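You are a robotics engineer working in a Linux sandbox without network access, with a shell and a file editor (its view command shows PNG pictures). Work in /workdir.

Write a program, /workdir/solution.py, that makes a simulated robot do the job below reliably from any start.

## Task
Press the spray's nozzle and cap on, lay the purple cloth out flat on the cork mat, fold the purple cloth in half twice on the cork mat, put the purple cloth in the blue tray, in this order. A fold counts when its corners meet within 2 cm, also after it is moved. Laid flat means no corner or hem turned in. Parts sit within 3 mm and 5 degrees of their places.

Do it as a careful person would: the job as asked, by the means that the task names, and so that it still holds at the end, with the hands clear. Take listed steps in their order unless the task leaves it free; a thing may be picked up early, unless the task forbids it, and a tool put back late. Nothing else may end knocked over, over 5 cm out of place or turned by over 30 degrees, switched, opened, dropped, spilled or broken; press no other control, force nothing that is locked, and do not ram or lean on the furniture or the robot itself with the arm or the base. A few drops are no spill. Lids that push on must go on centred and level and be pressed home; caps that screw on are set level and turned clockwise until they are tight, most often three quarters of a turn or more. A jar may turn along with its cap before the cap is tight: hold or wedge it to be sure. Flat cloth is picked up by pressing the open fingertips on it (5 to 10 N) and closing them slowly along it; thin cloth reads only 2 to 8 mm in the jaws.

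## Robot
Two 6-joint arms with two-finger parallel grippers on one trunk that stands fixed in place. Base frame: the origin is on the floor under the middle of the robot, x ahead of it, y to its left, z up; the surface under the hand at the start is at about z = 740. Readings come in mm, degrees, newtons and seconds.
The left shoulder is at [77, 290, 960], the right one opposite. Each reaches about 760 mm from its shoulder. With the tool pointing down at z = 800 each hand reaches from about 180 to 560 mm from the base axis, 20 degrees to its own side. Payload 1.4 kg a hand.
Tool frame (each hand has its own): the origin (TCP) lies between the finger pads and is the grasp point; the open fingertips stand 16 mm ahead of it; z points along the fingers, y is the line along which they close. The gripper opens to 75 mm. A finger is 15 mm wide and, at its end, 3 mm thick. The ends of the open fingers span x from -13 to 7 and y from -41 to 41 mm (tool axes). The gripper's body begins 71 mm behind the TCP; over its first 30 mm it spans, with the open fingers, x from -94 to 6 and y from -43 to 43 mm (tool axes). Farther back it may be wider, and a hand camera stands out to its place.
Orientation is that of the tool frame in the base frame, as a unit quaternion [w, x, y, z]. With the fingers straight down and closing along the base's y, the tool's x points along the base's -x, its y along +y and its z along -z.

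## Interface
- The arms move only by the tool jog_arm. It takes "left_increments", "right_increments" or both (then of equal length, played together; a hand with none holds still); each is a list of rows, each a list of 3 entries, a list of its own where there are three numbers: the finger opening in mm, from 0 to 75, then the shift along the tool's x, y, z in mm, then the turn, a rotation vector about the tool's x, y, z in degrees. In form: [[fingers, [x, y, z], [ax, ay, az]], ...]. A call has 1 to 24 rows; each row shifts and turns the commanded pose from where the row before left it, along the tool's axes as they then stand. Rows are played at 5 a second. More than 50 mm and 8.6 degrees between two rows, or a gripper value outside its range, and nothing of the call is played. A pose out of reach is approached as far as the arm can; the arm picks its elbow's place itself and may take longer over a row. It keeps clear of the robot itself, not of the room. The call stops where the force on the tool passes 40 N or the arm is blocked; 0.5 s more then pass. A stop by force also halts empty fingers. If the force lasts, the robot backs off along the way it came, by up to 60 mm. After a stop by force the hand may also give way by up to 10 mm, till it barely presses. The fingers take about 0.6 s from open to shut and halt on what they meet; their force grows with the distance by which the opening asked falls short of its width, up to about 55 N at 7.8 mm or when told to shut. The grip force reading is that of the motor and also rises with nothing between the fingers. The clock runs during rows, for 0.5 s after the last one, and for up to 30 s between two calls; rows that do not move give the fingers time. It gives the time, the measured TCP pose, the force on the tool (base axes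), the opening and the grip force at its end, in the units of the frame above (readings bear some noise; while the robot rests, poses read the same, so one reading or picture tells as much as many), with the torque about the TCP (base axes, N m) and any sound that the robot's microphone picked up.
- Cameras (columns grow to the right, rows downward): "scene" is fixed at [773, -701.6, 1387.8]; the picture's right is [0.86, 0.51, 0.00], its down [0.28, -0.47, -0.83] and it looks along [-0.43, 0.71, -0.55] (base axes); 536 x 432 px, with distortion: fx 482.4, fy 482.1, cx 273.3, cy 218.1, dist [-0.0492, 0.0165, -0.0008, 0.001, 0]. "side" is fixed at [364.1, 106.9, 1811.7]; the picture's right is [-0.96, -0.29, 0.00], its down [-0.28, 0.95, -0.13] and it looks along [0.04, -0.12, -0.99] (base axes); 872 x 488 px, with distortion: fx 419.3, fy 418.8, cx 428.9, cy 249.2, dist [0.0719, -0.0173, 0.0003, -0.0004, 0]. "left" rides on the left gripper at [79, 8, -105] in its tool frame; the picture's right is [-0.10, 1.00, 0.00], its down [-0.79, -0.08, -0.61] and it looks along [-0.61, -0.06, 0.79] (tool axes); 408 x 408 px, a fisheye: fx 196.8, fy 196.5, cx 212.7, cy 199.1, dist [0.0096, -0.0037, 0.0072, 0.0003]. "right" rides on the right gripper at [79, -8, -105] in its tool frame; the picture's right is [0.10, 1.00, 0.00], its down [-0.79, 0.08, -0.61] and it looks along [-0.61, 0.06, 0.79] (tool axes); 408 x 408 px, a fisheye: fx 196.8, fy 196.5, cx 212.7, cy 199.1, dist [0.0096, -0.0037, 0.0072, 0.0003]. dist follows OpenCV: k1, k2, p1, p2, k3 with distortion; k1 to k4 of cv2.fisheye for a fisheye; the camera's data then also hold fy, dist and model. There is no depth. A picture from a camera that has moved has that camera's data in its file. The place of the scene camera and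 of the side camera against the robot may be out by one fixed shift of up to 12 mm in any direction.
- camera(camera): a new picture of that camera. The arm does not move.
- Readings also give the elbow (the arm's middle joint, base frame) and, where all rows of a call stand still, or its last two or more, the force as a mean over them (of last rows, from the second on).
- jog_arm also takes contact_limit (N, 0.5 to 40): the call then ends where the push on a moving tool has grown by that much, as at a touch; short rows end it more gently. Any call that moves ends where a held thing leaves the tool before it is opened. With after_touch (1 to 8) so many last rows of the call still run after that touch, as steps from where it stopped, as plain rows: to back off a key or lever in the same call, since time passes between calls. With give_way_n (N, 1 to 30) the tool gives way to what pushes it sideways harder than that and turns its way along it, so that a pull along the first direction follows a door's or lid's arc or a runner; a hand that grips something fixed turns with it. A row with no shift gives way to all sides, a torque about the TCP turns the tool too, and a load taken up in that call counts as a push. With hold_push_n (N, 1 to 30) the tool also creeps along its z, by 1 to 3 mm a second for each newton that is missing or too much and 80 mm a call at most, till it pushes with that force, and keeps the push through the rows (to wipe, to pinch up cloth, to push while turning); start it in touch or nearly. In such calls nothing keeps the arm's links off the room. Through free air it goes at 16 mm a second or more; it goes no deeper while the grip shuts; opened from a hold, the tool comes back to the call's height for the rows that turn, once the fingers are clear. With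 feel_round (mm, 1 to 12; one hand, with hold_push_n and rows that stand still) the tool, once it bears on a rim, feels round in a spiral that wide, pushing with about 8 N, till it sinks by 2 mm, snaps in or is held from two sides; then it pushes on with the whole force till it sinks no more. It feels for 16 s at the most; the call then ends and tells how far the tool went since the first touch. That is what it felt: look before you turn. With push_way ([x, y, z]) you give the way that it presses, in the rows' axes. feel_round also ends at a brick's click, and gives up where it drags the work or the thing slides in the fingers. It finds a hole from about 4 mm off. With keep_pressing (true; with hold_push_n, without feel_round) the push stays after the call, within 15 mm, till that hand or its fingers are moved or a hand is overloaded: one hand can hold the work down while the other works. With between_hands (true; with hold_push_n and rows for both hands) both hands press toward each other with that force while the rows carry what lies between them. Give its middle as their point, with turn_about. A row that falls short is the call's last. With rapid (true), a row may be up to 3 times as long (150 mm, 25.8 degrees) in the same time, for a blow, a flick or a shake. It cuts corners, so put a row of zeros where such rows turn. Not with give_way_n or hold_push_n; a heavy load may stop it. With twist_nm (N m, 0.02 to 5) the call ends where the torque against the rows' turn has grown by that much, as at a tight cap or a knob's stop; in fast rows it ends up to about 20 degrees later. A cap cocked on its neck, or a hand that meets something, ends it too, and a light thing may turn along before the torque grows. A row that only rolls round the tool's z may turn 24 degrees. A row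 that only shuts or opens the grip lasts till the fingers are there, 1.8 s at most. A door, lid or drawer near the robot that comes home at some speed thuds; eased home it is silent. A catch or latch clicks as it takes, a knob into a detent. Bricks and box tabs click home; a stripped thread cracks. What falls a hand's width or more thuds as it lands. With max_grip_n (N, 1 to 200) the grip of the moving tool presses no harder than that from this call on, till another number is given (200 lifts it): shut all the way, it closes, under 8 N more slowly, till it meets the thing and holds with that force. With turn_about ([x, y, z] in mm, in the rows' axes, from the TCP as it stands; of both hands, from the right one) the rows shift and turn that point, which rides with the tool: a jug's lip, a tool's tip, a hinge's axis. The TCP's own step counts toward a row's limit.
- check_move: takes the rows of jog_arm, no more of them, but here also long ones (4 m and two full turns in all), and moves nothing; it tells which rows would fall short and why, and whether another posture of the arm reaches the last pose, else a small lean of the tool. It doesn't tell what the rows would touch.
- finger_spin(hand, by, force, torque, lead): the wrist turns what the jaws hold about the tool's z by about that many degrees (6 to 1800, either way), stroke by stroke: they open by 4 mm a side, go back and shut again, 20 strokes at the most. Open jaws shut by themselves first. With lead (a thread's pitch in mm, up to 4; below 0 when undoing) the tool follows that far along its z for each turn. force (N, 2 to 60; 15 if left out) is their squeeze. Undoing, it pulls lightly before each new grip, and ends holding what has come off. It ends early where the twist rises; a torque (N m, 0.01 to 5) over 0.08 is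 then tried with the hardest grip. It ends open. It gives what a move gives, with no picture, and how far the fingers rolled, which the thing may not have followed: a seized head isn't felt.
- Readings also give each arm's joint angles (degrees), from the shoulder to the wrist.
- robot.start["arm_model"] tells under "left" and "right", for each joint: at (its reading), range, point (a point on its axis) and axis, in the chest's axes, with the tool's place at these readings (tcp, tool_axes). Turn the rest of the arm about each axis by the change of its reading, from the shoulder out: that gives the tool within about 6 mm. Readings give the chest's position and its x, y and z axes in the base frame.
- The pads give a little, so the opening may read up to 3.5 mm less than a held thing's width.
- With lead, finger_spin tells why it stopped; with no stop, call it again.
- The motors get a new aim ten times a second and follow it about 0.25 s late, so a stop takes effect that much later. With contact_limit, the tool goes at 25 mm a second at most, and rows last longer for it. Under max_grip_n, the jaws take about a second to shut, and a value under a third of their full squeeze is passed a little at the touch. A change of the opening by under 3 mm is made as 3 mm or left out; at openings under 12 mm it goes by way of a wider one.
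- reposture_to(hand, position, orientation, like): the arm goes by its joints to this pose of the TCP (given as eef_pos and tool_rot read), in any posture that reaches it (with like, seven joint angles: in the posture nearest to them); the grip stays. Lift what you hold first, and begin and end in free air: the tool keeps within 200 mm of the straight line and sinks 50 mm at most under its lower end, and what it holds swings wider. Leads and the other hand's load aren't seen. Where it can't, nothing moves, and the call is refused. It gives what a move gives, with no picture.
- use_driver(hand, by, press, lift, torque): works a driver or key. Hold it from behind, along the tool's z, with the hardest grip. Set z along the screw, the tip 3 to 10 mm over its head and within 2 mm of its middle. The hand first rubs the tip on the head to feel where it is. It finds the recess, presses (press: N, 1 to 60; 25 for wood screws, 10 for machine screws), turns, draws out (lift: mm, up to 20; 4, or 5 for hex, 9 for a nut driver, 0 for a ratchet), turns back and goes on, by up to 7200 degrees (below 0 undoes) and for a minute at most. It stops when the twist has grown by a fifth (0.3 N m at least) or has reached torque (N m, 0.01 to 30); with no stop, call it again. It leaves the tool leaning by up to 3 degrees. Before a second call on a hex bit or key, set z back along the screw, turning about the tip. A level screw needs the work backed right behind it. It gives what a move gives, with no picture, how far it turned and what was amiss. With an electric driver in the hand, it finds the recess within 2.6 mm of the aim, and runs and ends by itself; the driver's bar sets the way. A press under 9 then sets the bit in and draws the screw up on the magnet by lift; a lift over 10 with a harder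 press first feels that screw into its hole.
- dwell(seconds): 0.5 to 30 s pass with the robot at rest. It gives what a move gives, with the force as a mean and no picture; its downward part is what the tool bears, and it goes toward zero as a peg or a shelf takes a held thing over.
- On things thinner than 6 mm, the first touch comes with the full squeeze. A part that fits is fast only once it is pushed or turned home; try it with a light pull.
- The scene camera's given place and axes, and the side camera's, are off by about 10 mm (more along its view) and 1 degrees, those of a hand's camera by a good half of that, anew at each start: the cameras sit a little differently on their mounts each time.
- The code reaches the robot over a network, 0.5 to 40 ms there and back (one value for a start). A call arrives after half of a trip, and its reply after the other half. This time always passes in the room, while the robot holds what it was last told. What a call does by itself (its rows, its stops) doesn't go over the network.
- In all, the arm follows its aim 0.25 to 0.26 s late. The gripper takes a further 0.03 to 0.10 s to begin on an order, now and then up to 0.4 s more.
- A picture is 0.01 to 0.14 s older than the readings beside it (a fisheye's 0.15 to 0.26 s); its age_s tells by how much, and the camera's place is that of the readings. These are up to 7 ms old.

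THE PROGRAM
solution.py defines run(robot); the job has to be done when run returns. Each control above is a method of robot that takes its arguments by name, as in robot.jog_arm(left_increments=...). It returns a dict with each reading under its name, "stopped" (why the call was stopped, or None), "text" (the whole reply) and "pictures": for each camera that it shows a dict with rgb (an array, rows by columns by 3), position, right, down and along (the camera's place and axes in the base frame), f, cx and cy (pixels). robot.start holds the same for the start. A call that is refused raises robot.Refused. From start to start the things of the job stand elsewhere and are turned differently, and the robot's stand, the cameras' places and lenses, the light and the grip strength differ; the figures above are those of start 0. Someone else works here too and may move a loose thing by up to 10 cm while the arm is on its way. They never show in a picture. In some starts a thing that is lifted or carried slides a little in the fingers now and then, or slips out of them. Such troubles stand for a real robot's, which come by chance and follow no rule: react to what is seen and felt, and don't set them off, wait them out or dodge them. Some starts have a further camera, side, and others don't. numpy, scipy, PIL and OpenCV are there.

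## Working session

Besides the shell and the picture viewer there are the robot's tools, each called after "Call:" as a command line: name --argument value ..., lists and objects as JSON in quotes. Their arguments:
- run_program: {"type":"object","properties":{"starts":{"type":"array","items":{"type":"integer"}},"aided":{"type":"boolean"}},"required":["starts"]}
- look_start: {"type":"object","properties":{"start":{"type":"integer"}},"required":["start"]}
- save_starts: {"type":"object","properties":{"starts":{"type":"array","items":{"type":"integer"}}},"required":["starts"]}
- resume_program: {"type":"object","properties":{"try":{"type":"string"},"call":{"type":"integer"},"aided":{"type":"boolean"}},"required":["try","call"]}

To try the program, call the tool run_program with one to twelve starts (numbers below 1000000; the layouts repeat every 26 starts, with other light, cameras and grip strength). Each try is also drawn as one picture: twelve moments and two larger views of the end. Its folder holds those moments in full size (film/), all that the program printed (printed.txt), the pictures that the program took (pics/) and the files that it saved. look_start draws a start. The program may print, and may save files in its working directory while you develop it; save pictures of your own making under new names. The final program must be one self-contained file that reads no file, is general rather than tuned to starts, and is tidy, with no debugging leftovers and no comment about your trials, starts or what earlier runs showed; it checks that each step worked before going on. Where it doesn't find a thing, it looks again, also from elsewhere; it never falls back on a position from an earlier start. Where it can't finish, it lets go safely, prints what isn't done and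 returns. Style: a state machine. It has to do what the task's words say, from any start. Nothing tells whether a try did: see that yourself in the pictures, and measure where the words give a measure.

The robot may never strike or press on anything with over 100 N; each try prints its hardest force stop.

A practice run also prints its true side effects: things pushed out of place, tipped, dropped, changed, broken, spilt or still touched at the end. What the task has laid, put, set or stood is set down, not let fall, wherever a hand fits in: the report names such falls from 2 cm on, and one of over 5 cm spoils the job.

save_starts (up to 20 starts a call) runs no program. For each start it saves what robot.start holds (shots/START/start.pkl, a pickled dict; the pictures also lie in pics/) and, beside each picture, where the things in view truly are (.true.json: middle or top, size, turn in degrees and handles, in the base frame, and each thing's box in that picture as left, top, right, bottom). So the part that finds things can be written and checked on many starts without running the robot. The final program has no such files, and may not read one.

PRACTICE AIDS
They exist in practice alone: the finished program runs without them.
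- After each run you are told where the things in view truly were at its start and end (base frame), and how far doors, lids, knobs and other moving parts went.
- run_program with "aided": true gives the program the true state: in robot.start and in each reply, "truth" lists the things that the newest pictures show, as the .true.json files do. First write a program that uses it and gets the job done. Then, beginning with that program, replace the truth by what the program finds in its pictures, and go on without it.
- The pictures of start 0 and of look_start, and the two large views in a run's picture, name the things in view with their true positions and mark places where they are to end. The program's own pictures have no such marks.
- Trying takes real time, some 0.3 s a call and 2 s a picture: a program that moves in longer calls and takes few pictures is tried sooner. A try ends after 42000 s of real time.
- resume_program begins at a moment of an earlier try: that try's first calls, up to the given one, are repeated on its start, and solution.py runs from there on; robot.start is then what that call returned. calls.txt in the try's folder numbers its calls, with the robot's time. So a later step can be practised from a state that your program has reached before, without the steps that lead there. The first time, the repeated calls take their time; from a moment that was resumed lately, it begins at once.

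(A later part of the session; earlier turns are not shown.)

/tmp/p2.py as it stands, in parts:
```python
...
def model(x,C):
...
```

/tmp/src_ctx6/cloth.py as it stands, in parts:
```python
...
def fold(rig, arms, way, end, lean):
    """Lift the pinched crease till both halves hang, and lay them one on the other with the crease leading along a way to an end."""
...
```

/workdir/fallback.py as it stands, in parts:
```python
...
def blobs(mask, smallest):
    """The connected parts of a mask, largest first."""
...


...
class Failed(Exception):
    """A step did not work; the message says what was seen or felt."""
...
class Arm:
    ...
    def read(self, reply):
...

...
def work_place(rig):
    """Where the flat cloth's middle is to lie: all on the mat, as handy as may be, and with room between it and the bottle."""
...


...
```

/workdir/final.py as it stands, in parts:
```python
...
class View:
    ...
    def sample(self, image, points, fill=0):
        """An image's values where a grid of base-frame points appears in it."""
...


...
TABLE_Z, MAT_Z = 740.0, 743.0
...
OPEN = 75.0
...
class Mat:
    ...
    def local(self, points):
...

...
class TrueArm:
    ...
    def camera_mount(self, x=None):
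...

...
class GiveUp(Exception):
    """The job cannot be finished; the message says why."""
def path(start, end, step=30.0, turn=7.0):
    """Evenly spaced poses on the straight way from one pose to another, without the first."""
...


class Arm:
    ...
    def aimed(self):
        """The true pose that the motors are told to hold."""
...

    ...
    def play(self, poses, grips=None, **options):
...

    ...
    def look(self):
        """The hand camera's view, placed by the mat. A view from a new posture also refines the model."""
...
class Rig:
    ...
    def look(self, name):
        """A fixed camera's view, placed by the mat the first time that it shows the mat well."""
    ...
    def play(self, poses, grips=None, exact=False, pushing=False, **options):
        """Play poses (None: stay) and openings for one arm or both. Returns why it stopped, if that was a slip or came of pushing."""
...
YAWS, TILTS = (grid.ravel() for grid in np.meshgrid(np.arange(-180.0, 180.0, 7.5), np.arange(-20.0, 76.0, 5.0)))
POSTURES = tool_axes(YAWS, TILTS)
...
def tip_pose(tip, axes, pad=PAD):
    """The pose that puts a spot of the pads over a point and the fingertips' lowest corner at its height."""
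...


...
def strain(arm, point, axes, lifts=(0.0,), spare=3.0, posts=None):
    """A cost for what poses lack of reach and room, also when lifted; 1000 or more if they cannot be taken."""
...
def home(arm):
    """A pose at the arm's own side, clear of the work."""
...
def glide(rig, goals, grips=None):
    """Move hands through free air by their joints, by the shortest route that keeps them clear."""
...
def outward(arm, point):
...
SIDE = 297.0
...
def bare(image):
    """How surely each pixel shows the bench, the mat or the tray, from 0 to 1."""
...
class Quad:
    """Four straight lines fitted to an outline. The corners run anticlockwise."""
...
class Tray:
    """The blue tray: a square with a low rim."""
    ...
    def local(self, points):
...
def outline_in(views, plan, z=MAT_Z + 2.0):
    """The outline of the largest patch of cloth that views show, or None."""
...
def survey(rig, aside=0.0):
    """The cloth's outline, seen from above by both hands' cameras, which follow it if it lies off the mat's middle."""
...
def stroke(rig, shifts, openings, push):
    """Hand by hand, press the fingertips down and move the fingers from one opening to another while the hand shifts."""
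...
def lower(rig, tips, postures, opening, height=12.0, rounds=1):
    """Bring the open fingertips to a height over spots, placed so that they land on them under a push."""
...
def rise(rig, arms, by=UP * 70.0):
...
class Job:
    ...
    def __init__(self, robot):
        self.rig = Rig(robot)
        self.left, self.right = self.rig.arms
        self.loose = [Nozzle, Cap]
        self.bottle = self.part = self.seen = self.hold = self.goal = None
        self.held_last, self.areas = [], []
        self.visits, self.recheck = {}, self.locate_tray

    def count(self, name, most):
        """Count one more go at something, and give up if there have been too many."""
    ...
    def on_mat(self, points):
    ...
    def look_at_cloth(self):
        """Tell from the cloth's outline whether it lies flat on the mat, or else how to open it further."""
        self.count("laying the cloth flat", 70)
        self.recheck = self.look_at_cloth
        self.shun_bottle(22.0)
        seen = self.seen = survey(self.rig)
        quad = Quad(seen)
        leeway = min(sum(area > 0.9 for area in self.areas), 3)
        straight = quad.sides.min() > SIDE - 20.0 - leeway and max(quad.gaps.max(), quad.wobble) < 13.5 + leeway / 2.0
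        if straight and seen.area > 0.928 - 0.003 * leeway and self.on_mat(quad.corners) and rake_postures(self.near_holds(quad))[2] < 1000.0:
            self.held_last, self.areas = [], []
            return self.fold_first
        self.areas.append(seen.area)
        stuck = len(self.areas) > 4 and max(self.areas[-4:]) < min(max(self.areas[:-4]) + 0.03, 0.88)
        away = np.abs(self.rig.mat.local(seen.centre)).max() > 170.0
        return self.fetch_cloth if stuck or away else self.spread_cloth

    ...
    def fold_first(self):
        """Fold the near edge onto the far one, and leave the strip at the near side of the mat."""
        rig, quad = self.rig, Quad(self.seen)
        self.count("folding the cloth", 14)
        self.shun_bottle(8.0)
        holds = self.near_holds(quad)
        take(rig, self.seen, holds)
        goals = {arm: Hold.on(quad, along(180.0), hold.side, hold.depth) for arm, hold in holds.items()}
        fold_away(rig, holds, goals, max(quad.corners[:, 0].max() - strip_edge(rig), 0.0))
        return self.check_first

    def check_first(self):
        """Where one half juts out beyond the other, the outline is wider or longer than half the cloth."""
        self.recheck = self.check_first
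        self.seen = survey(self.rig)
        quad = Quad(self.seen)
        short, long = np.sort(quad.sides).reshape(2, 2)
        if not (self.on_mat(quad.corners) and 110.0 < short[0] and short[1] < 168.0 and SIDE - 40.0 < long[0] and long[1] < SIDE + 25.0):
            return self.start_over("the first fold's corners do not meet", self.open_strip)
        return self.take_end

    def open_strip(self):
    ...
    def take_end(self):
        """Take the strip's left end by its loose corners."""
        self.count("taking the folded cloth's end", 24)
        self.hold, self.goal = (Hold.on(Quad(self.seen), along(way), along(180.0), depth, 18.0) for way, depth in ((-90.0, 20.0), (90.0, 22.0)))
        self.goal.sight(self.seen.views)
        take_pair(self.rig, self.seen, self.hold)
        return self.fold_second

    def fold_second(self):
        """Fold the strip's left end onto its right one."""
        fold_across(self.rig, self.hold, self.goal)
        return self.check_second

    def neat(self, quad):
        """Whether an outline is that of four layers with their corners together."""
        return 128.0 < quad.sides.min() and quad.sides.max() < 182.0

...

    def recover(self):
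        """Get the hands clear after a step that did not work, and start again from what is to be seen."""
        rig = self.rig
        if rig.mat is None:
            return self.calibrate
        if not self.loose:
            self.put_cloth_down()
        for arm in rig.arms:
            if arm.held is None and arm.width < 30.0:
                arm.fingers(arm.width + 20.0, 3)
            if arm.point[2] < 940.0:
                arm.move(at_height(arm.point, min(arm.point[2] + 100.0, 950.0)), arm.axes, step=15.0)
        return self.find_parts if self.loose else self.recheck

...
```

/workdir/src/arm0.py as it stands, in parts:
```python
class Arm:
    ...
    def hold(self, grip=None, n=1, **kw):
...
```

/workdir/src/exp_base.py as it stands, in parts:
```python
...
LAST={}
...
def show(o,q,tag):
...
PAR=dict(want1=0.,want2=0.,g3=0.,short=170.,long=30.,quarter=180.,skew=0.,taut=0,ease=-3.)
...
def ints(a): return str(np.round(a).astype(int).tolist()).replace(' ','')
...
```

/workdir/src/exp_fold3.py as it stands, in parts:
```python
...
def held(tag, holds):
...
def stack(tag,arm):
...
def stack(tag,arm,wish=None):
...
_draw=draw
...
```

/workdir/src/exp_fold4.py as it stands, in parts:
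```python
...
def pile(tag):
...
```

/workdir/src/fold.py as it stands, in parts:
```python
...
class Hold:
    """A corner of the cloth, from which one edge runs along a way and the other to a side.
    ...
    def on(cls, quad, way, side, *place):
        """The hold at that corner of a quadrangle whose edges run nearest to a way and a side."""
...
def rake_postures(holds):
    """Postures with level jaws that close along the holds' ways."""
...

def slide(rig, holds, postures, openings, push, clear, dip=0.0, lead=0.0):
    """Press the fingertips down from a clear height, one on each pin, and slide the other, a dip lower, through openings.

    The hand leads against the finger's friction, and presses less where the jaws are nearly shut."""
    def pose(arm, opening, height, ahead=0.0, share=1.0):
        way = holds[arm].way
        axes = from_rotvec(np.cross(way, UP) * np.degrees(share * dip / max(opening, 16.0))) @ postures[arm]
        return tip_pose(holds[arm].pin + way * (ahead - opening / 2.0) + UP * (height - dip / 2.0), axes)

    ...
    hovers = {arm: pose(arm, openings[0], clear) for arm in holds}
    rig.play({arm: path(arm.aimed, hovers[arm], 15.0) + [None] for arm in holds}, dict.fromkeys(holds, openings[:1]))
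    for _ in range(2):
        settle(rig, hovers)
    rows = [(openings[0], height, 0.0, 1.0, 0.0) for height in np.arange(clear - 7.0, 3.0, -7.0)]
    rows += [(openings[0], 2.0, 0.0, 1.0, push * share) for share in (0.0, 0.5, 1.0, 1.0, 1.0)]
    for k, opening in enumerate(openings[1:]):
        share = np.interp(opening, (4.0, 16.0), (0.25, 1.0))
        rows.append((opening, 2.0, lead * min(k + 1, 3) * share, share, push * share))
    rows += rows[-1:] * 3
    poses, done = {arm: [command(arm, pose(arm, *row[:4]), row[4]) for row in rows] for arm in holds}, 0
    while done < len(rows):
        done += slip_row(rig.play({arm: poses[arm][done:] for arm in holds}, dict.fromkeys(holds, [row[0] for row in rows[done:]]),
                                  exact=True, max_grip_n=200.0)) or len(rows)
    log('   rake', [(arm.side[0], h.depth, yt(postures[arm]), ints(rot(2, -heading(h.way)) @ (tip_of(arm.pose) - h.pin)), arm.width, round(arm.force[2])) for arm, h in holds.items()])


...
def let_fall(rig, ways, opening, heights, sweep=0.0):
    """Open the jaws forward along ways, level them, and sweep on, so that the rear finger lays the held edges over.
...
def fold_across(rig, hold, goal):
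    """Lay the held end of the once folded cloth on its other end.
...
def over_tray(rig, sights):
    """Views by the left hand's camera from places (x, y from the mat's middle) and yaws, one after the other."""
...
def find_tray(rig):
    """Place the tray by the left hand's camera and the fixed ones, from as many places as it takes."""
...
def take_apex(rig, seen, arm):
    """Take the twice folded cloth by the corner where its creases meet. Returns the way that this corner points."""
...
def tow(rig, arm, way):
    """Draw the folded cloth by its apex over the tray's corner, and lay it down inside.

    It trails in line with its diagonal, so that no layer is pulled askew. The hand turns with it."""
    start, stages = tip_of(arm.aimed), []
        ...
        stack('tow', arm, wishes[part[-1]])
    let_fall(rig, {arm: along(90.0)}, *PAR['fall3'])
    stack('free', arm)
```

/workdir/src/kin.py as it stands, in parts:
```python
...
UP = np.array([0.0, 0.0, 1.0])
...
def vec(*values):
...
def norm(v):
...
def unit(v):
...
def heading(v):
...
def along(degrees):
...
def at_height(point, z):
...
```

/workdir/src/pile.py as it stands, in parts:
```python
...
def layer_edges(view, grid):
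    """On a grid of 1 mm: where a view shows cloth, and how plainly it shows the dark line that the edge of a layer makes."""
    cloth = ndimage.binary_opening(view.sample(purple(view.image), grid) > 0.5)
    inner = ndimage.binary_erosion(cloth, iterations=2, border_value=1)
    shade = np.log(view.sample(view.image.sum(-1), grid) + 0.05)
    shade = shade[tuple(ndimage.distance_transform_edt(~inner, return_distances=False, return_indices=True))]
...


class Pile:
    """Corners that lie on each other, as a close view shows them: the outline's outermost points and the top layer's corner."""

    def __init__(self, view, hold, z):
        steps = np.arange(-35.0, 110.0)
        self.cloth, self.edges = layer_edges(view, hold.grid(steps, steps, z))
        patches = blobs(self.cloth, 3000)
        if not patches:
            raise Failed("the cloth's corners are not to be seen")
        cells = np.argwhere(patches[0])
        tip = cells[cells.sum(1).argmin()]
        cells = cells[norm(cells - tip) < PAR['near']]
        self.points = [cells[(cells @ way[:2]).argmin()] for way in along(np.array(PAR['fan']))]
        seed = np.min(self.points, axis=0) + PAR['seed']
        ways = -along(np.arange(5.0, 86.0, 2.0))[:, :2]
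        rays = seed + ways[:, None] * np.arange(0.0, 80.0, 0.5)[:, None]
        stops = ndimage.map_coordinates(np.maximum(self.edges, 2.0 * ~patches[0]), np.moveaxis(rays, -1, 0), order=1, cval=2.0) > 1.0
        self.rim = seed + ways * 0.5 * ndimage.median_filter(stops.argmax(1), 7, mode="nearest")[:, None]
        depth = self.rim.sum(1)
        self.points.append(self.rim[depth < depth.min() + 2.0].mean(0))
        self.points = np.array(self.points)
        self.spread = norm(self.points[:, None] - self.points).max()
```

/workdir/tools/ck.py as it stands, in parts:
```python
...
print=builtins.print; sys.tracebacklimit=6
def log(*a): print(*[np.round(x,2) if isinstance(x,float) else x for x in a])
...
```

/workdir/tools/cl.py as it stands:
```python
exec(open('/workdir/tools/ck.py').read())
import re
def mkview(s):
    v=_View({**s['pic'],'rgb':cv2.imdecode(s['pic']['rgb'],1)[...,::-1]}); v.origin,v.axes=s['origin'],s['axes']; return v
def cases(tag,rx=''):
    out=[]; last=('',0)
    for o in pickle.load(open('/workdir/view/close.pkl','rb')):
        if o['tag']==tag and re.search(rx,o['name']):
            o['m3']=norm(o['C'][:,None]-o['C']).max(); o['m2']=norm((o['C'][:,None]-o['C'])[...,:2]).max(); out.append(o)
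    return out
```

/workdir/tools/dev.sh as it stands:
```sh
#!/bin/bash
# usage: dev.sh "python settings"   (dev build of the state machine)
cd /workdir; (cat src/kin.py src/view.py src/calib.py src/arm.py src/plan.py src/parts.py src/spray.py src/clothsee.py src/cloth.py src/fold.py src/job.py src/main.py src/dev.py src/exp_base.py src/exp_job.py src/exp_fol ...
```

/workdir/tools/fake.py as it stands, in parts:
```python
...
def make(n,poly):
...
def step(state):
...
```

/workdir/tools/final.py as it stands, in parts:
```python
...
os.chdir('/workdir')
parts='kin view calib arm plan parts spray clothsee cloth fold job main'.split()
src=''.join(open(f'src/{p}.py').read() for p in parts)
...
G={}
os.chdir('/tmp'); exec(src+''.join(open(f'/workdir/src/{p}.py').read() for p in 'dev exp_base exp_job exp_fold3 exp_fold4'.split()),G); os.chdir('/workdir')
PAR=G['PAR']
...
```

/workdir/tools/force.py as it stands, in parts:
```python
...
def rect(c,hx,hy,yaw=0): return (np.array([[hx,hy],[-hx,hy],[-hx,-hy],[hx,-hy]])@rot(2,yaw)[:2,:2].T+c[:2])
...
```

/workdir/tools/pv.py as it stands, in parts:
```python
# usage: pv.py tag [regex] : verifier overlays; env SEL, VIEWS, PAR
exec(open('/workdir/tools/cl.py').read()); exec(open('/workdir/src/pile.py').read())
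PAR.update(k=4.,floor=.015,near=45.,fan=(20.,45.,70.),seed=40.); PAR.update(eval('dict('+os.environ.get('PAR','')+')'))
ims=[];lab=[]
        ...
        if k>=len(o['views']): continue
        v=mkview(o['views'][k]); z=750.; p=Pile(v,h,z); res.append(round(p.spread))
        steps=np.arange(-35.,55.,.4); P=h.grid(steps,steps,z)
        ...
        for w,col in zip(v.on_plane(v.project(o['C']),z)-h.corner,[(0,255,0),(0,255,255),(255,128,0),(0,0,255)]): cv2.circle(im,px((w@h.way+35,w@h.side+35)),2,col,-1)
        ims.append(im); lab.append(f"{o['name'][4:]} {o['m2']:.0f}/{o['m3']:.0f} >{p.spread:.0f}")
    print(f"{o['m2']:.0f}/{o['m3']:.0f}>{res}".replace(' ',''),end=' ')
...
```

```bash
cd /workdir; python3 - <<'E'
s=open('src/pile.py').read()
a=s.index('class Pile')
s=s[:a]+'''class Pile:
    """Corners that lie on each other, as a close view shows them: the outline's outermost points and the top layer's corner.

    The top layer's rim is where rays from within it first meet an edge. Where its corner is turned up, the rim has a notch."""

    def __init__(self, view, hold, z):
        steps = np.arange(-35.0, 110.0)
        grid = hold.grid(steps, steps, z)
        cloth, edges = layer_edges(view, grid)
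        patches = blobs(cloth, 3000)
        if not patches:
            raise Failed("the cloth's corners are not to be seen")
        cells = np.argwhere(patches[0])
        cells = cells[norm(cells - cells[cells.sum(1).argmin()]) < PAR['near']]
        points = [cells[(cells @ way[:2]).argmin()] for way in along(np.array(PAR['fan']))]
        seed, ways = np.min(points, axis=0) + PAR['seed'], -along(np.arange(5.0, 86.0, 2.0))[:, :2]
        rays = np.moveaxis(seed + ways[:, None] * np.arange(0.0, 80.0, 0.5)[:, None], -1, 0)
        inside = ndimage.map_coordinates(patches[0].astype(float), rays, order=1) > 0.5
        stops = (ndimage.map_coordinates(edges, rays, order=1) > 1.0) | (inside[:, ::-1].cumsum(1)[:, ::-1] == 0)
        rim = self.rim = seed + ways * 0.5 * ndimage.median_filter(stops.argmax(1), 5, mode="nearest")[:, None]
        points.append(rim[rim.sum(1) < rim.sum(1).min() + 2.0].mean(0))
        self.top = grid[0, 0] + points[-1] @ [hold.way, hold.side]
        before, middle, after = (np.pad(rim, [(0, 0), (0, 1)])[k:len(rim) - 12 + k] for k in (0, 6, 12))
        notch = np.cross(unit(after - before), middle - before)[:, 2]
        self.notch = notch.max()
        if notch.max() > PAR['notch']:
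            points.append(middle[notch.argmax(), :2])
        self.points = np.array(points)
        self.spread = norm(self.points[:, None] - self.points).max()
'''
open('src/pile.py','w').write(s)
s=open('tools/pv.py').read()
s=s.replace("seed=40.)","seed=40.,notch=2.)").replace("res.append(round(p.spread))","res.append(round(p.spread))").replace('>{p.spread:.0f}"','>{p.spread:.0f} n{p.notch:.1f}"')
open('tools/pv.py','w').write(s)
E
VIEWS=1,0 tools/py tools/pv.py fold2; echo; VIEWS=1,0 PAR='fan=(6.,20.,45.,70.,84.)' tools/py tools/pv.py fold2; echo;  VIEWS=1,0 SEL='[:16]' PAR='fan=(10.,45.,80.)' tools/py tools/pv.py fold2
```

```text
12/20>[12,23] 12/22>[14,27] 14/18>[16,23] 14/27>[17,30] 15/16>[14,54] 17/21>[15,26] 18/24>[18,30] 21/32>[38,26] 23/25>[28,52] 23/30>[35,38] 23/31>[24,28] 24/25>[25,30] 24/33>[39,50] 25/26>[26,51] 25/25>[9,51] 26/30>[49,47] 27/27>[37,35] 27/27>[41,47] 28/29>[31,27] 28/37>[48,52] 30/40>[40,29] 31/33>[32,38] 36/36>[31,29] 36/40>[40,36] 37/37>[31,31] 38/38>[27,32] 39/42>[40,38] 40/40>[32,31] 41/41>[27,31] 44/45>[44,44] 51/52>[56,45] 51/52>[56,47] 
12/20>[23,28] 12/22>[27,27] 14/18>[21,35] 14/27>[24,31] 15/16>[14,21] 17/21>[15,27] 18/24>[18,39] 21/32>[39,25] 23/25>[28,44] 23/30>[34,38] 23/31>[27,33] 24/25>[33,30] 24/33>[33,50] 25/26>[31,45] 25/25>[57,51] 26/30>[50,37] 27/27>[30,34] 27/27>[41,46] 28/29>[31,27] 28/37>[48,52] 30/40>[50,49] 31/33>[32,43] 36/36>[31,29] 36/40>[40,36] 37/37>[31,31] 38/38>[27,32] 39/42>[42,38] 40/40>[63,59] 41/41>[27,31] 44/45>[47,44] 51/52>[59,45] 51/52>[56,47] 
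12/20>[20,32] 12/22>[19,31] 14/18>[21,29] 14/27>[24,31] 15/16>[14,21] 17/21>[15,27] 18/24>[18,30] 21/32>[39,26] 23/25>[28,44] 23/30>[34,29] 23/31>[27,33] 24/25>[25,30] 24/33>[33,50] 25/26>[31,45] 25/25>[57,51] 26/30>[50,37] 
```

View /workdir/view/a.png

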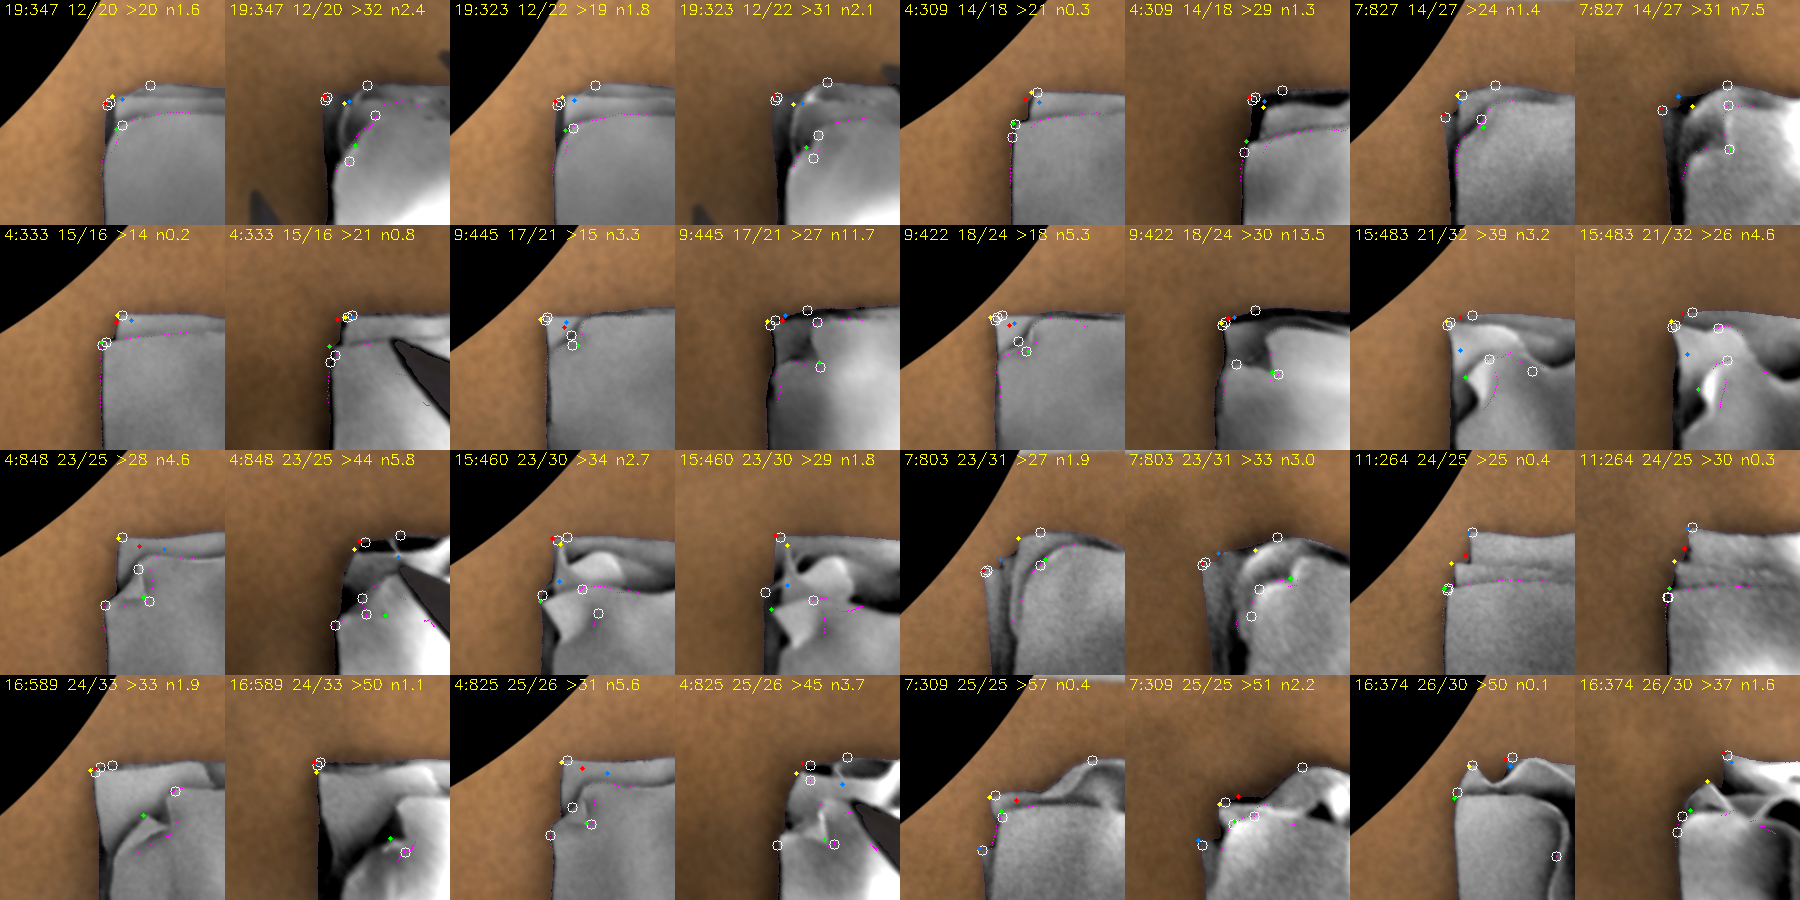

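```bash
cd /workdir; cp src/job.py src/job_ctx25.py; cp src/fold.py src/fold_ctx25.py; sed -n 1,184p src/plan.py | grep -n -E "^def |^[A-Z_, ]+ =|\"\"\"" | cut -c1-220; grep -n "def strain" -A22 src/plan.py; cat tools/force.py; cat tools/last.sh
```

```text
5:PAD = vec(2.0, 0.0, 16.0)
6:HAND_BALLS = np.array([[-14, 20, -25, 14], [-40, 22, -55, 20], [-76, 34, -90, 22], [-20, 34, -90, 22],
8:HAND_BALLS = np.vstack([HAND_BALLS, HAND_BALLS * [1, -1, 1, 1],
10:BALL_RADII = np.concatenate([HAND_BALLS[:, 3], [40.0, 36.0, 36.0, 36.0, 50.0, 62.0]])
11:ARM_RADII = BALL_RADII + np.concatenate([np.zeros(len(HAND_BALLS)), [34.0, 22.0, 8.0, 0.0, 0.0, 0.0]])
12:FINGER_BALLS = np.array([[-2, 0, 14], [-2, 30, 6], [-2, -30, 6], [-10, 30, -25], [-10, -30, -25]], float)
13:CHEST_X, CHEST_TOP = 165.0, 960.0
15:KEEP_OUT = np.array([[[-900, 510, 0], [900, 900, 2000]], [[-85, -500, 0], [135, -328, 757]],
17:YAWS, TILTS = (grid.ravel() for grid in np.meshgrid(np.arange(-180.0, 180.0, 7.5), np.arange(-20.0, 76.0, 5.0)))
18:POSTURES = tool_axes(YAWS, TILTS)
19:EASINGS = np.array([from_rotvec([x, y, 0.0]) @ rot(2, z) for x in range(-70, 71, 10) for y in range(-70, 71, 10)
23:def angle_between(a, b):
27:def halfway(a, b):
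28:    """The postures midway between others."""
33:def lowest_tip(axes):
34:    """How far the fingertips reach below the TCP."""
38:def tip_pose(tip, axes, pad=PAD):
39:    """The pose that puts a spot of the pads over a point and the fingertips' lowest corner at its height."""
45:def tip_of(pose):
49:def balls(arm, point, axes):
50:    """Centres of balls that cover the hand and the forearm."""
56:def gap(first, second):
57:    """The least distance between two sets of balls."""
62:def from_posts(points, posts):
63:    """The distance of points from the nearest of some upright posts."""
71:def finger_room(posts, point, axes):
72:    """The least distance of the open fingers, and of what they may hold, from posts."""
76:def headroom(centres, rig, posts=None):
77:    """The least distance of balls from the bench, the chest, the room kept out of, the tray's rim and upright posts."""
89:def strain(arm, point, axes, lifts=(0.0,), spare=3.0, posts=None):
90:    """A cost for what poses lack of reach and room, also when lifted; 1000 or more if they cannot be taken."""
100:def best_postures(tips, options, costs, lifts=(0.0,)):
101:    """The cheapest of each arm's options for its fingertips' spot that keep the arms apart, and the cost of them all."""
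116:def home(arm):
117:    """A pose at the arm's own side, clear of the work."""
121:def lifted(arm, angles):
122:    """The joint angles with the hand raised straight up, over the bottle's height if it reaches that far."""
128:def joint_ways(ends, step=35.0):
129:    """Poses for each arm between two sets of joint angles, in equal numbers of rows, kept from dipping to the bench."""
140:def glide(rig, goals, grips=None):
141:    """Move hands through free air by their joints, by the shortest route that keeps them clear."""
169:def plan_carry(starts, ways, wishes, step=22.0):
170:    """Poses that lead fingertips along ways together, each hand as near as it can be to the axes wished for, and their cost."""
89:def strain(arm, point, axes, lifts=(0.0,), spare=3.0, posts=None):
90-    """A cost for what poses lack of reach and room, also when lifted; 1000 or more if they cannot be taken."""
91-    cost = 0.0
92-    for lift in lifts:
93-        margin = arm.margin(point + UP * lift, axes)
94-        room = headroom(balls(arm, point + UP * lift, axes), arm.rig, posts)
95-        cost = cost + 1000.0 * (margin < spare) + 4.0 * np.maximum(8.0 - margin, 0.0)
96-        cost = cost + 1000.0 * (room < 2.0) + 2.0 * np.maximum(12.0 - room, 0.0)
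97-    return cost
98-
99-
100-def best_postures(tips, options, costs, lifts=(0.0,)):
101-    """The cheapest of each arm's options for its fingertips' spot that keep the arms apart, and the cost of them all."""
102-    arms = list(tips)
103-    costs = [costs[arm] + strain(arm, *tip_pose(tips[arm], options[arm]), lifts) for arm in arms]
104-    order = [np.argsort(cost)[:150] for cost in costs]
105-    if len(arms) == 1:
106-        return {arms[0]: options[arms[0]][order[0][0]]}, costs[0].min()
107-    apart = np.inf
108-    for lift in {0.0, 1.7 * lifts[-1]}:
109-        first, second = (balls(arm, *tip_pose(tips[arm] + UP * lift, options[arm][best])) for arm, best in zip(arms, order))
110-        apart = np.minimum(apart, gap(first[:, None], second[None]))
111-    total = costs[0][order[0]][:, None] + costs[1][order[1]] + 1000.0 * (apart < 30.0) + 4.0 * np.maximum(60.0 - apart, 0.0)
# usage: force.py layout state flat|strip|stripx|quarter [PAR overrides]  : one state against the fake robot
exec(open('/workdir/tools/fake.py').read())
import sys
print=builtins.print
def log(*a):
    if str(a[0]).strip() not in('hover','QUAD','halves','tray'): print(*[np.round(x,1) if isinstance(x,float) else x for x in a])
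def rel(tag,arms,way,wish): print('   ',tag,int(angle_between(arms[0].axes,wish)),end='')
def show(*a): pass
def spy(t): pass
def mark(*a): pass
def rect(c,hx,hy,yaw=0): return (np.array([[hx,hy],[-hx,hy],[-hx,-hy],[hx,-hy]])@rot(2,yaw)[:2,:2].T+c[:2])
_held=held
def held(t,holds):
    _held(t,holds)
    if t=='pulled': f.poly=f.poly+[-(max(f.poly[:,0].max()+m[0]-max(m[0]-30.,PAR['far']),0)-12),0]
    if t=='lifted': pass
_rise=rise
def rise(rig,arms,by=UP*70.):
    _rise(rig,arms,by)
    if abs(by[2]-30.)<.1: f.poly=np.minimum(f.poly,[999,f.poly[:,1].max()-45])
if len(sys.argv)>4: PAR.update(eval(sys.argv[4]))
for n in map(int,sys.argv[1].split(',')):
    f,job=make(n,[[0,0]]*4); rig=job.rig; m=rig.mat.centre; print('=====',n,m)
    f.poly=dict(flat=rect(work_place(rig)-m,148,148,2),strip=rect(np.clip(vec(460.,-70.,743.)-m,[-8,10,0],[8,10,0]),148,73,-28),s52=rect(vec(452.,-27.,743.)-m,148,73,-28),stripy=rect(vec(max(m[0]-18,PAR['far'])-74-m[0],work_place(rig)[1]-m[1],0),74,146,1),stripx=rect(vec(-25,0,0),148,73,-2),
      quarter=rect(vec(max(m[0]-18,PAR['far'])-74-m[0],work_place(rig)[1]-m[1]-73,0),73,73,0))[sys.argv[3]]
    job.rig.tray=Tray(m+[195,330,0],0.); job.seen=survey(rig); job.held_last=[c.point for c in job.seen.corners if (c.point-job.seen.centre)[0]*int(os.environ.get('HELD',0))>0]; [step(getattr(job,n)) for n in sys.argv[2].split(',')]
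#!/bin/bash
cd /workdir; date +%T; for d in $(ls -d runs/* | tail -${1:-1}); do grep -hE "${2:-VARIANT|steps|SITE|FAILED|Error}" $d/dev.txt | cut -c7-${3:-420}; done
```

```bash
cd /workdir; python3 - <<'E'
import re
s=open('src/pile.py').read()
s=s.replace('''    inner = ndimage.binary_erosion(cloth, iterations=2, border_value=1)
''','''    hidden = ndimage.binary_opening(~cloth & (view.sample(bare(view.image), grid) < 0.5), iterations=2)
    inner = ndimage.binary_erosion(cloth, iterations=2, border_value=1) & ~ndimage.binary_dilation(hidden, iterations=7)
''')
s+='''

def eye_on(rig, point, bearing, elevation):
    """A close view of a point and the cloth behind it, by that hand whose camera gets nearest to a bearing and an elevation."""
    wish, options = unit(along(bearing) + UP * np.tan(np.radians(elevation))), []
    for arm in rig.arms:
        mount, back = arm.model.camera_mount()[0], -along(outward(arm, point))
        for nearer, aside, distance in itertools.product((0.0, 0.15, 0.3, 0.5), (0.0, -0.2, 0.2), (160.0, 210.0)):
            way = unit(wish + nearer * back + aside * np.cross(UP, back))
            sight, behind = -way @ POSTURES, -unit(way * distance + along(bearing) * 45.0) @ POSTURES
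            good = (np.minimum(sight, behind)[:, 0] > -0.45) & (sight[:, 0] < 0.2) & (sight[:, 2] > 0.75)
            points, axes = point + way * distance - POSTURES[good] @ mount, POSTURES[good]
            costs = strain(arm, points, axes, (0.0, -30.0)) + 0.1 * np.abs(TILTS[good] - 20.0) + 30.0 * np.abs(sight[good, 1])
            options.append((costs.min() + 90.0 * norm(way - wish) + 0.3 * distance, arm, points[costs.argmin()], axes[costs.argmin()]))
    cost, arm, *pose = min(options, key=lambda option: option[0])
    if cost > 1000.0:
        raise Failed("no camera gets near the cloth's corners")
    glide(rig, {each: pose if each is arm else home(each) for each in rig.arms}, {arm: [OPEN]})
    return arm.look()


def pile_at(rig, quad, bearing, elevation):
    """The corners that point to a bearing from the middle of a folded cloth, seen from an elevation."""
    hold = Hold.on(quad, along(bearing + 135.0), along(bearing - 135.0), 10.0, 10.0)
    view = eye_on(rig, hold.pin, heading(-hold.way - hold.side), elevation)
    note(view, hold, bearing, elevation)
    return Pile(view, hold, MAT_Z + 7.0)


def press_down(rig, found):
    """Stroke a corner that stands up outward with the right hand's fingertips, and hold it down for a while."""
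    arm, inward = rig.right, unit(found.hold.way + found.hold.side)
    spot = at_height(found.top, MAT_Z)
    _, postures, cost = rake_postures({arm: Hold(spot, inward, inward, 0.0, 0.0)})
    if cost > 1000.0:
        raise Failed("the cloth's corners are out of reach")
    glide(rig, {arm: tip_pose(spot + inward * 30.0 + UP * 70.0, postures[arm]), rig.left: home(rig.left)}, {arm: [10.0]})
    lower(rig, {arm: spot + inward * 30.0}, postures, 10.0, PAR['h7'] + 6.0, 2)
    rig.play({arm: path(arm.aimed, (arm.aimed[0] - inward * (30.0 - PAR['in7']) - UP * 6.0, arm.aimed[1]), 5.0)})
    pile('stroked')
    for _ in range(PAR['n7']):
        stroke(rig, {arm: np.zeros(3)}, (10.0, 10.0), PAR['push7'])
    pile('pressed'); held('press', {arm: Hold(spot, inward, np.cross(UP, inward), 0.)})
    rise(rig, [arm])
    pile('left')
'''
s=s.replace("        steps = np.arange(-35.0, 110.0)\n        grid =","        self.hold, steps = hold, np.arange(-35.0, 110.0)\n        grid =")
open('src/pile.py','w').write(s)

s=open('src/fold.py').read()
s=s.replace("def slide(rig, holds, postures, openings, push, clear, dip=0.0, lead=0.0):","def slide(rig, holds, postures, openings, push, clear, dip, leads):")
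s=s.replace("lead * min(k + 1, 3) * share, share","leads[0] * min(k + 1, 3) * share + leads[1] * min(k + 1, 6) / 6.0, share")
s=s.replace('''    let_fall(rig, {arm: along(90.0)}, *PAR['fall3'])
    stack('free', arm)''','''    let_fall(rig, {arm: along(90.0)}, *PAR['fall3'])
    stack('free', arm)
    return turns[-1] - 180.0''').replace("It trails in line with its diagonal, so that no layer is pulled askew. The hand turns with it.","It trails in line with its diagonal, so that no layer is pulled askew. Returns the bearing that its loose corners end at.")
open('src/fold.py','w').write(s)

s=open('src/job.py').read()
a=s.index("    def neat(self, quad):"); b=s.index("    def recover(self):")
s=s[:a]+'''    def measure(self, bearing):
        """Measure how far apart the four corners lie, which point to a bearing. A slanted view adds their heights."""
        quad = Quad(self.seen)
        self.pile, self.apart = None, np.inf
        if 125.0 < quad.sides.min() and quad.sides.max() < PAR['quarter']:
            self.pile = pile_at(self.rig, quad, bearing, 85.0)
            self.apart = self.pile.spread
        if self.apart < PAR['nearly']:
            self.apart = max(self.apart, pile_at(self.rig, quad, bearing, 55.0).spread - 4.0)
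        log('   APART', ints([self.pile.spread, self.apart]) if self.pile else None); pile('measured')

    def good_enough(self):
        """Whether to go on with a fold: if its corners meet, or if there is no time left to do it again."""
        return self.apart < PAR['meet'] or self.rig.reply["t"] > PAR['patience']

    def check_second(self):
        self.recheck = self.check_second
        self.seen = survey(self.rig)
        show(self.seen, Quad(self.seen), 'fold2')
        self.measure(-45.0)
        if self.pile and self.pile.spread < PAR['nearly'] and self.apart > PAR['pressfrom'] and not self.pressed:
            return self.press_corners
        if self.pile and self.on_mat(self.seen.points) and self.good_enough():
            return self.stow_cloth
        return self.start_over("the second fold's corners do not meet", self.open_square)

    def press_corners(self):
        self.pressed = True
        draw('press')
        press_down(self.rig, self.pile)
        return self.check_second

    def stow_cloth(self):
        rig = self.rig
        self.count("putting the cloth in the tray", 20)
        rig.tray = find_tray(rig)
        draw('stow')
        way = take_apex(rig, self.seen, self.left)
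        self.recheck = self.look_at_cloth
        self.bearing = tow(rig, self.left, way)
        return self.check_tray

    def check_tray(self):
        """See that the cloth lies inside the tray and is still folded."""
        rig = self.rig
        self.recheck = self.check_tray
        views = list(over_tray(rig, [(30.0, 230.0, 25.0), (20.0, 370.0, -10.0)]))
        seen = outline_in(views, self.seen.plan, Tray.FLOOR + 3.0)
        if seen is None:
            return self.start_over("the cloth is not in the tray", self.look_at_cloth)
        self.seen = seen
        show(seen, Quad(seen), 'tray'); log('   inside', np.abs(rig.tray.local(seen.points)).max(0), ints(rig.tray.local(Quad(seen).corners)), round(self.bearing))
        self.measure(self.bearing)
        if np.abs(rig.tray.local(seen.points)).max() < Tray.HALF + 4.0 and self.good_enough():
            return self.finish
        return self.start_over("the cloth does not lie folded in the tray", self.open_square)

    def start_over(self, reason, state):
        print(f"{reason}: laying it out again")
        self.held_last, self.areas, self.recheck = [], [], self.look_at_cloth
        return state

    def finish(self):
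        glide(self.rig, {arm: home(arm) for arm in self.rig.arms})
        if self.apart < PAR['meet']:
            print("The nozzle and the cap are on, and the cloth lies in the tray, folded twice.")
        else:
            print("Not done: the cloth lies folded in the tray, but its corners were not seen to meet within 2 cm.")

'''+s[b:]
s=s.replace('''        fold_across(self.rig, self.hold, self.goal)
''','''        fold_across(self.rig, self.hold, self.goal)
        self.pressed = False
''')
s=s.replace('''self.hold = self.goal = None
''','''self.hold = self.goal = self.pile = self.bearing = None
        self.apart, self.pressed = np.inf, False
''')
s=s.replace('''        self.count("laying the cloth flat", 70)
''','''        if self.rig.reply["t"] > PAR['patience'] + 700.0:
            raise GiveUp("the time is used up")
''')
s=s.replace('''        leeway = min(sum(area > 0.9 for area in self.areas), 3)
        straight = quad.sides.min() > SIDE - 20.0 - leeway and max(quad.gaps.max(), quad.wobble) < 13.5 + leeway / 2.0
        if straight and seen.area > 0.928 - 0.003 * leeway''','''        leeway = min(sum(area > 0.9 for area in self.areas), 6)
        straight = quad.sides.min() > SIDE - 20.0 - leeway and max(quad.gaps.max(), quad.wobble) < 13.5 + leeway ** 2 / 4.0
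        if straight and seen.area > 0.928 - 0.002 * leeway''')
s=s.replace('''        self.count("folding the cloth", 14)
''','').replace('''cloth's end", 24)''','''cloth's end", 60)''')
s=s.replace('''self.open_strip)
        return self.take_end''','''self.open_strip)
        log('   APART1', ints([pile_at(self.rig, quad, bearing, 85.0).spread for bearing in (45.0, -45.0)]) if PAR['close1'] else '')
        return self.take_end''')
open('src/job.py','w').write(s)
open('src/exp_fold5.py','w').write('''
PAR.update(k=4.,floor=.015,near=45.,fan=(20.,45.,70.,79.),seed=40.,notch=2.,leads=((2.,0.),(3.,4.)),h7=14.,in7=3.,n7=4,push7=5.,nearly=32.,meet=20.,pressfrom=18.,patience=7000.,close1=False,
  out1=(-6.,1.),out2=2.,back2=3.5,depth2=20.,quarter=195.,short=175.,long=35.)
def closeups(q,tag): LAST['what']=tag
def note(v,hold,bearing,e):
    v.tag='close_'+LAST.get('what',''); v.mount=(hold.corner,hold.way,hold.side,e); w=v.origin-hold.corner
    log('   closeup',LAST.get('what'),int(heading(w)),int(np.degrees(np.arcsin(unit(w)[2]))),int(norm(w)))
def swing(a,b,c): return [(20,65,a,-5,5,-5),(45,90,a,-20,10,-10),(70,75,b,-35,15,-15),(90,58,b,-45,20,-15),(110,50,c,-45,25,-15),(130,46,c,-35,30,-15),(150,42,.98,-22,35,-15),(168,32,.99,-8,40,-15),(180,15,1.,0,40,-15)]
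def draw(what,*a):
    _draw(what)
    if 'sw' in PAR: PAR['arc2']=swing(*dict(n=(.9,.92,.95),w=(.97,.98,.98))[PAR['sw']])
''')
for f in('tools/dev.sh',):
    s=open(f).read().replace('src/fold.py','src/fold.py src/pile.py').replace('src/exp_fold4.py','src/exp_fold4.py src/exp_fold5.py'); open(f,'w').write(s)
s=open('tools/final.py').read().replace("cloth fold job","cloth fold pile job").replace("exp_fold3 exp_fold4","exp_fold3 exp_fold4 exp_fold5"); open('tools/final.py','w').write(s)
E
head -20 src/kin.py; grep -n "exp_fold4\|fold " tools/fake.py tools/ck.py | cut -c1-250
```

```text
import re

import cv2
import numpy as np
from scipy import ndimage
from scipy.optimize import least_squares
from scipy.spatial.transform import Rotation

# ---------------------------------------------------------------- geometry

UP = np.array([0.0, 0.0, 1.0])
TOOL_DOWN = np.diag([-1.0, 1.0, -1.0])


def vec(*values):
    return np.array(values, float)


def norm(v):
    return np.linalg.norm(v, axis=-1)
```

```bash
cd /workdir; sed -i '1s/^import re/import itertools\nimport re/' src/kin.py; head -8 tools/fake.py | cut -c1-300; head -8 tools/ck.py | cut -c1-300; tools/dev.sh "TMAX=10"; cat > /tmp/t2.py <<'E'
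import sys
sys.argv=['x','1','check_second','quarter']
src=open('/workdir/tools/force.py').read(); exec(src[:src.index('for n in map')])
for n in (2,0,6,18,3,13,1,10):
    f,job=make(n,[[0,0]]*4); rig=job.rig; m=rig.mat.centre; print('=====',n,m)
    f.poly=rect(vec(max(m[0]-18,PAR['far'])-74-m[0],work_place(rig)[1]-m[1]-73,0),73,73,0)
    job.rig.tray=Tray(m+[195,330,0],0.); job.seen=survey(rig); job.pressed=False
    step(job.check_second); step(job.press_corners)
    f.poly=rect(vec(180,320,0),73,73,22); job.bearing=-112.; step(job.check_tray)
E
time tools/py /tmp/t2.py 2>&1 | cut -c1-170 | head -120
```

```text
# kinematic stand-in robot with a flat painted cloth, for catching code errors and unreachable plans
exec(open('/workdir/tools/ck.py').read())
class Fake:
    class Refused(Exception): pass
    def __init__(s,n,poly):
        s.start=pickle.load(open(f'/workdir/shots/{n}/start.pkl','rb')); s.start.pop('truth',None)
        import json
        s.mat=np.array([t for t in json.load(open(f'/workdir/shots/{n}/pics/000_scene.true.json'))['things'] if 'cork' in t['name']][0]['top'])
from common import *
import os
_cwd=os.getcwd(); os.chdir('/tmp'); exec(open('/workdir/solution.py').read()); os.chdir(_cwd)
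print=builtins.print; sys.tracebacklimit=6
def log(*a): print(*[np.round(x,2) if isinstance(x,float) else x for x in a])
def ck(run,k=-1):
    fs=sorted(glob.glob(f'/workdir/runs/{run}/ck_*.pkl'),key=lambda f:float(f.split('ck_')[1][:-4]))
    s,n,MATTRUE[0],tr=pickle.load(open(fs[k],'rb')); rig,extra=_dec(s,{}); return rig,extra
===== 2 [388. -20. 743.]
   closeup None -54 89 169
   closeup None -45 59 162
   APART [3,3]
>> check_second -> stow_cloth cpu 1.6
    press (44, 13, 0) 407
>> press_corners -> check_second cpu 0.1
   inside [111.1  99.9] [[-59,-101],[73,-48],[20,82],[-112,28]] -112
   closeup None -116 89 169
   closeup None -112 59 162
   APART [1,1]
>> check_tray -> finish cpu 1.6
===== 0 [438. -20. 743.]
   closeup None -25 89 169
   closeup None -44 74 165
   APART [1,1]
>> check_second -> stow_cloth cpu 1.6
    press (44, 13, 0) 405
>> press_corners -> check_second cpu 0.1
   inside [111.1  99.9] [[-59,-101],[72,-48],[20,81],[-112,28]] -112
   closeup None 146 89 169
FAILED check_tray the cloth's corners are not to be seen
===== 6 [438. -70. 743.]
   closeup None -114 89 169
   closeup None -45 59 161
   APART [4,4]
>> check_second -> stow_cloth cpu 1.7
    press (44, 13, 0) 405
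>> press_corners -> check_second cpu 0.1
   inside [111.   99.6] [[-59,-101],[72,-48],[20,81],[-112,28]] -112
   closeup None 143 89 169
FAILED check_tray the cloth's corners are not to be seen
===== 18 [438.  30. 743.]
   closeup None -38 89 169
   closeup None -45 59 162
   APART [1,1]
>> check_second -> stow_cloth cpu 1.7
    press (45, 13, 0) 401
>> press_corners -> check_second cpu 0.1
   inside [111.   99.8] [[-59,-101],[73,-47],[20,80],[-112,28]] -112
   closeup None 77 89 169
FAILED check_tray the cloth's corners are not to be seen
===== 3 [488. -20. 743.]
   closeup None -43 89 169
   closeup None -45 58 162
   APART [3,3]
>> check_second -> stow_cloth cpu 1.7
    press (44, 12, 0) 415
>> press_corners -> check_second cpu 0.1
   inside [111.4  98.9] [[-59,-101],[72,-48],[20,81],[-112,28]] -112
   closeup None -163 89 169
   closeup None -112 74 165
   APART [3,3]
>> check_tray -> finish cpu 1.7
===== 13 [488. -70. 743.]
   closeup None -52 89 169
   closeup None -45 59 162
   APART [1,1]
>> check_second -> stow_cloth cpu 1.5
    press (44, 12, 0) 410
>> press_corners -> check_second cpu 0.1
   inside [111.1  99.9] [[-59,-101],[72,-47],[20,81],[-112,28]] -112
   closeup None 140 89 169
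   closeup None -113 74 165
   APART [7,7]
>> check_tray -> finish cpu 1.6
===== 1 [538. -70. 743.]
   closeup None -41 89 169
   closeup None -44 59 162
   APART [1,1]
>> check_second -> stow_cloth cpu 1.5
    press (44, 0, 0) 394
>> press_corners -> check_second cpu 0.1
   inside [112.   99.8] [[-60,-101],[71,-48],[20,81],[-112,28]] -112
Traceback (most recent call last):
  File "/tmp/t2.py", line 9, in <module>
    f.poly=rect(vec(180,320,0),73,73,22); job.bearing=-112.; step(job.check_tray)
                                                             ~~~~^^^^^^^^^^^^^^^^
  File "<string>", line 44, in step
  File "<string>", line 2406, in check_tray
  File "<string>", line 2359, in measure
  File "<string>", line 2076, in pile_at
  File "<string>", line 2876, in note
AttributeError: 'NoneType' object has no attribute 'tag' and no __dict__ for setting new attributes
real	0m26.863s
user	0m23.835s
sys	0m1.933s
```

```bash
cd /workdir; sed -i 's/^def eye_on(/def eye_on_old(/' src/exp_fold3.py; tools/dev.sh "TMAX=10"; tools/py /tmp/t2.py 2>&1 | grep -v -E "inside|press" | cut -c1-170 | tr '\n' ' ' | sed 's/=====/\n/g; s/closeup None//g; s/  */ /g'; echo; tools/py tools/force.py 0,1 look_at_cloth,fold_first flat 2>&1 | grep -E ">>|FAIL|Err" ; tools/py tools/force.py 0,1 check_first,take_end,fold_second stripy "dict(close1=True)" 2>&1 | grep -E ">>|FAIL|Err|APART|closeup"
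```

```text
 2 [388. -20. 743.] 157 89 159 -45 59 152 APART [2,2] >> check_second -> stow_cloth cpu 1.5 82 89 159 -112 59 152 APART [2,2] >> check_tray -> finish cpu 1.5 
 0 [438. -20. 743.] 17 89 159 -32 69 154 APART [1,1] >> check_second -> stow_cloth cpu 1.6 88 89 159 FAILED check_tray the cloth's corners are not to be seen 
 6 [438. -70. 743.] 157 89 159 -45 59 152 APART [1,1] >> check_second -> stow_cloth cpu 1.6 90 89 159 FAILED check_tray the cloth's corners are not to be seen 
 18 [438. 30. 743.] 133 89 159 -44 59 152 APART [1,1] >> check_second -> stow_cloth cpu 1.5 72 89 159 FAILED check_tray the cloth's corners are not to be seen 
 3 [488. -20. 743.] -175 89 159 -45 59 152 APART [3,3] >> check_second -> stow_cloth cpu 1.5 97 89 159 -140 52 151 APART [4,4] >> check_tray -> finish cpu 1.5 
 13 [488. -70. 743.] 167 89 159 -45 59 152 APART [2,2] >> check_second -> stow_cloth cpu 1.4 93 89 159 -113 58 202 APART [5,5] >> check_tray -> finish cpu 1.3 
 1 [538. -70. 743.] 119 89 159 -45 59 152 APART [4,4] >> check_second -> stow_cloth cpu 1.7 165 73 158 -143 42 150 APART [8,8] the cloth does not lie folded in the tray: laying it out again >> check_tray -> open_square cpu 1.5 
 10 [538. -20. 743.] 136 89 159 -45 59 152 APART [4,4] >> check_second -> stow_cloth cpu 1.5 170 73 158 FAILED check_tray the cloth's corners are not to be seen 
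>> look_at_cloth -> fold_first cpu 0.7
>> fold_first -> check_first cpu 3.2
>> look_at_cloth -> fold_first cpu 0.6
>> fold_first -> check_first cpu 2.9
   closeup None -82 89 159
   closeup None 155 89 159
   APART1 [1,4]
>> check_first -> take_end cpu 1.6
>> take_end -> fold_second cpu 0.5
>> fold_second -> check_second cpu 0.2
   closeup None 166 89 159
   closeup None 153 89 159
   APART1 [1,1]
>> check_first -> take_end cpu 1.5
>> take_end -> fold_second cpu 0.6
>> fold_second -> check_second cpu 0.2
```

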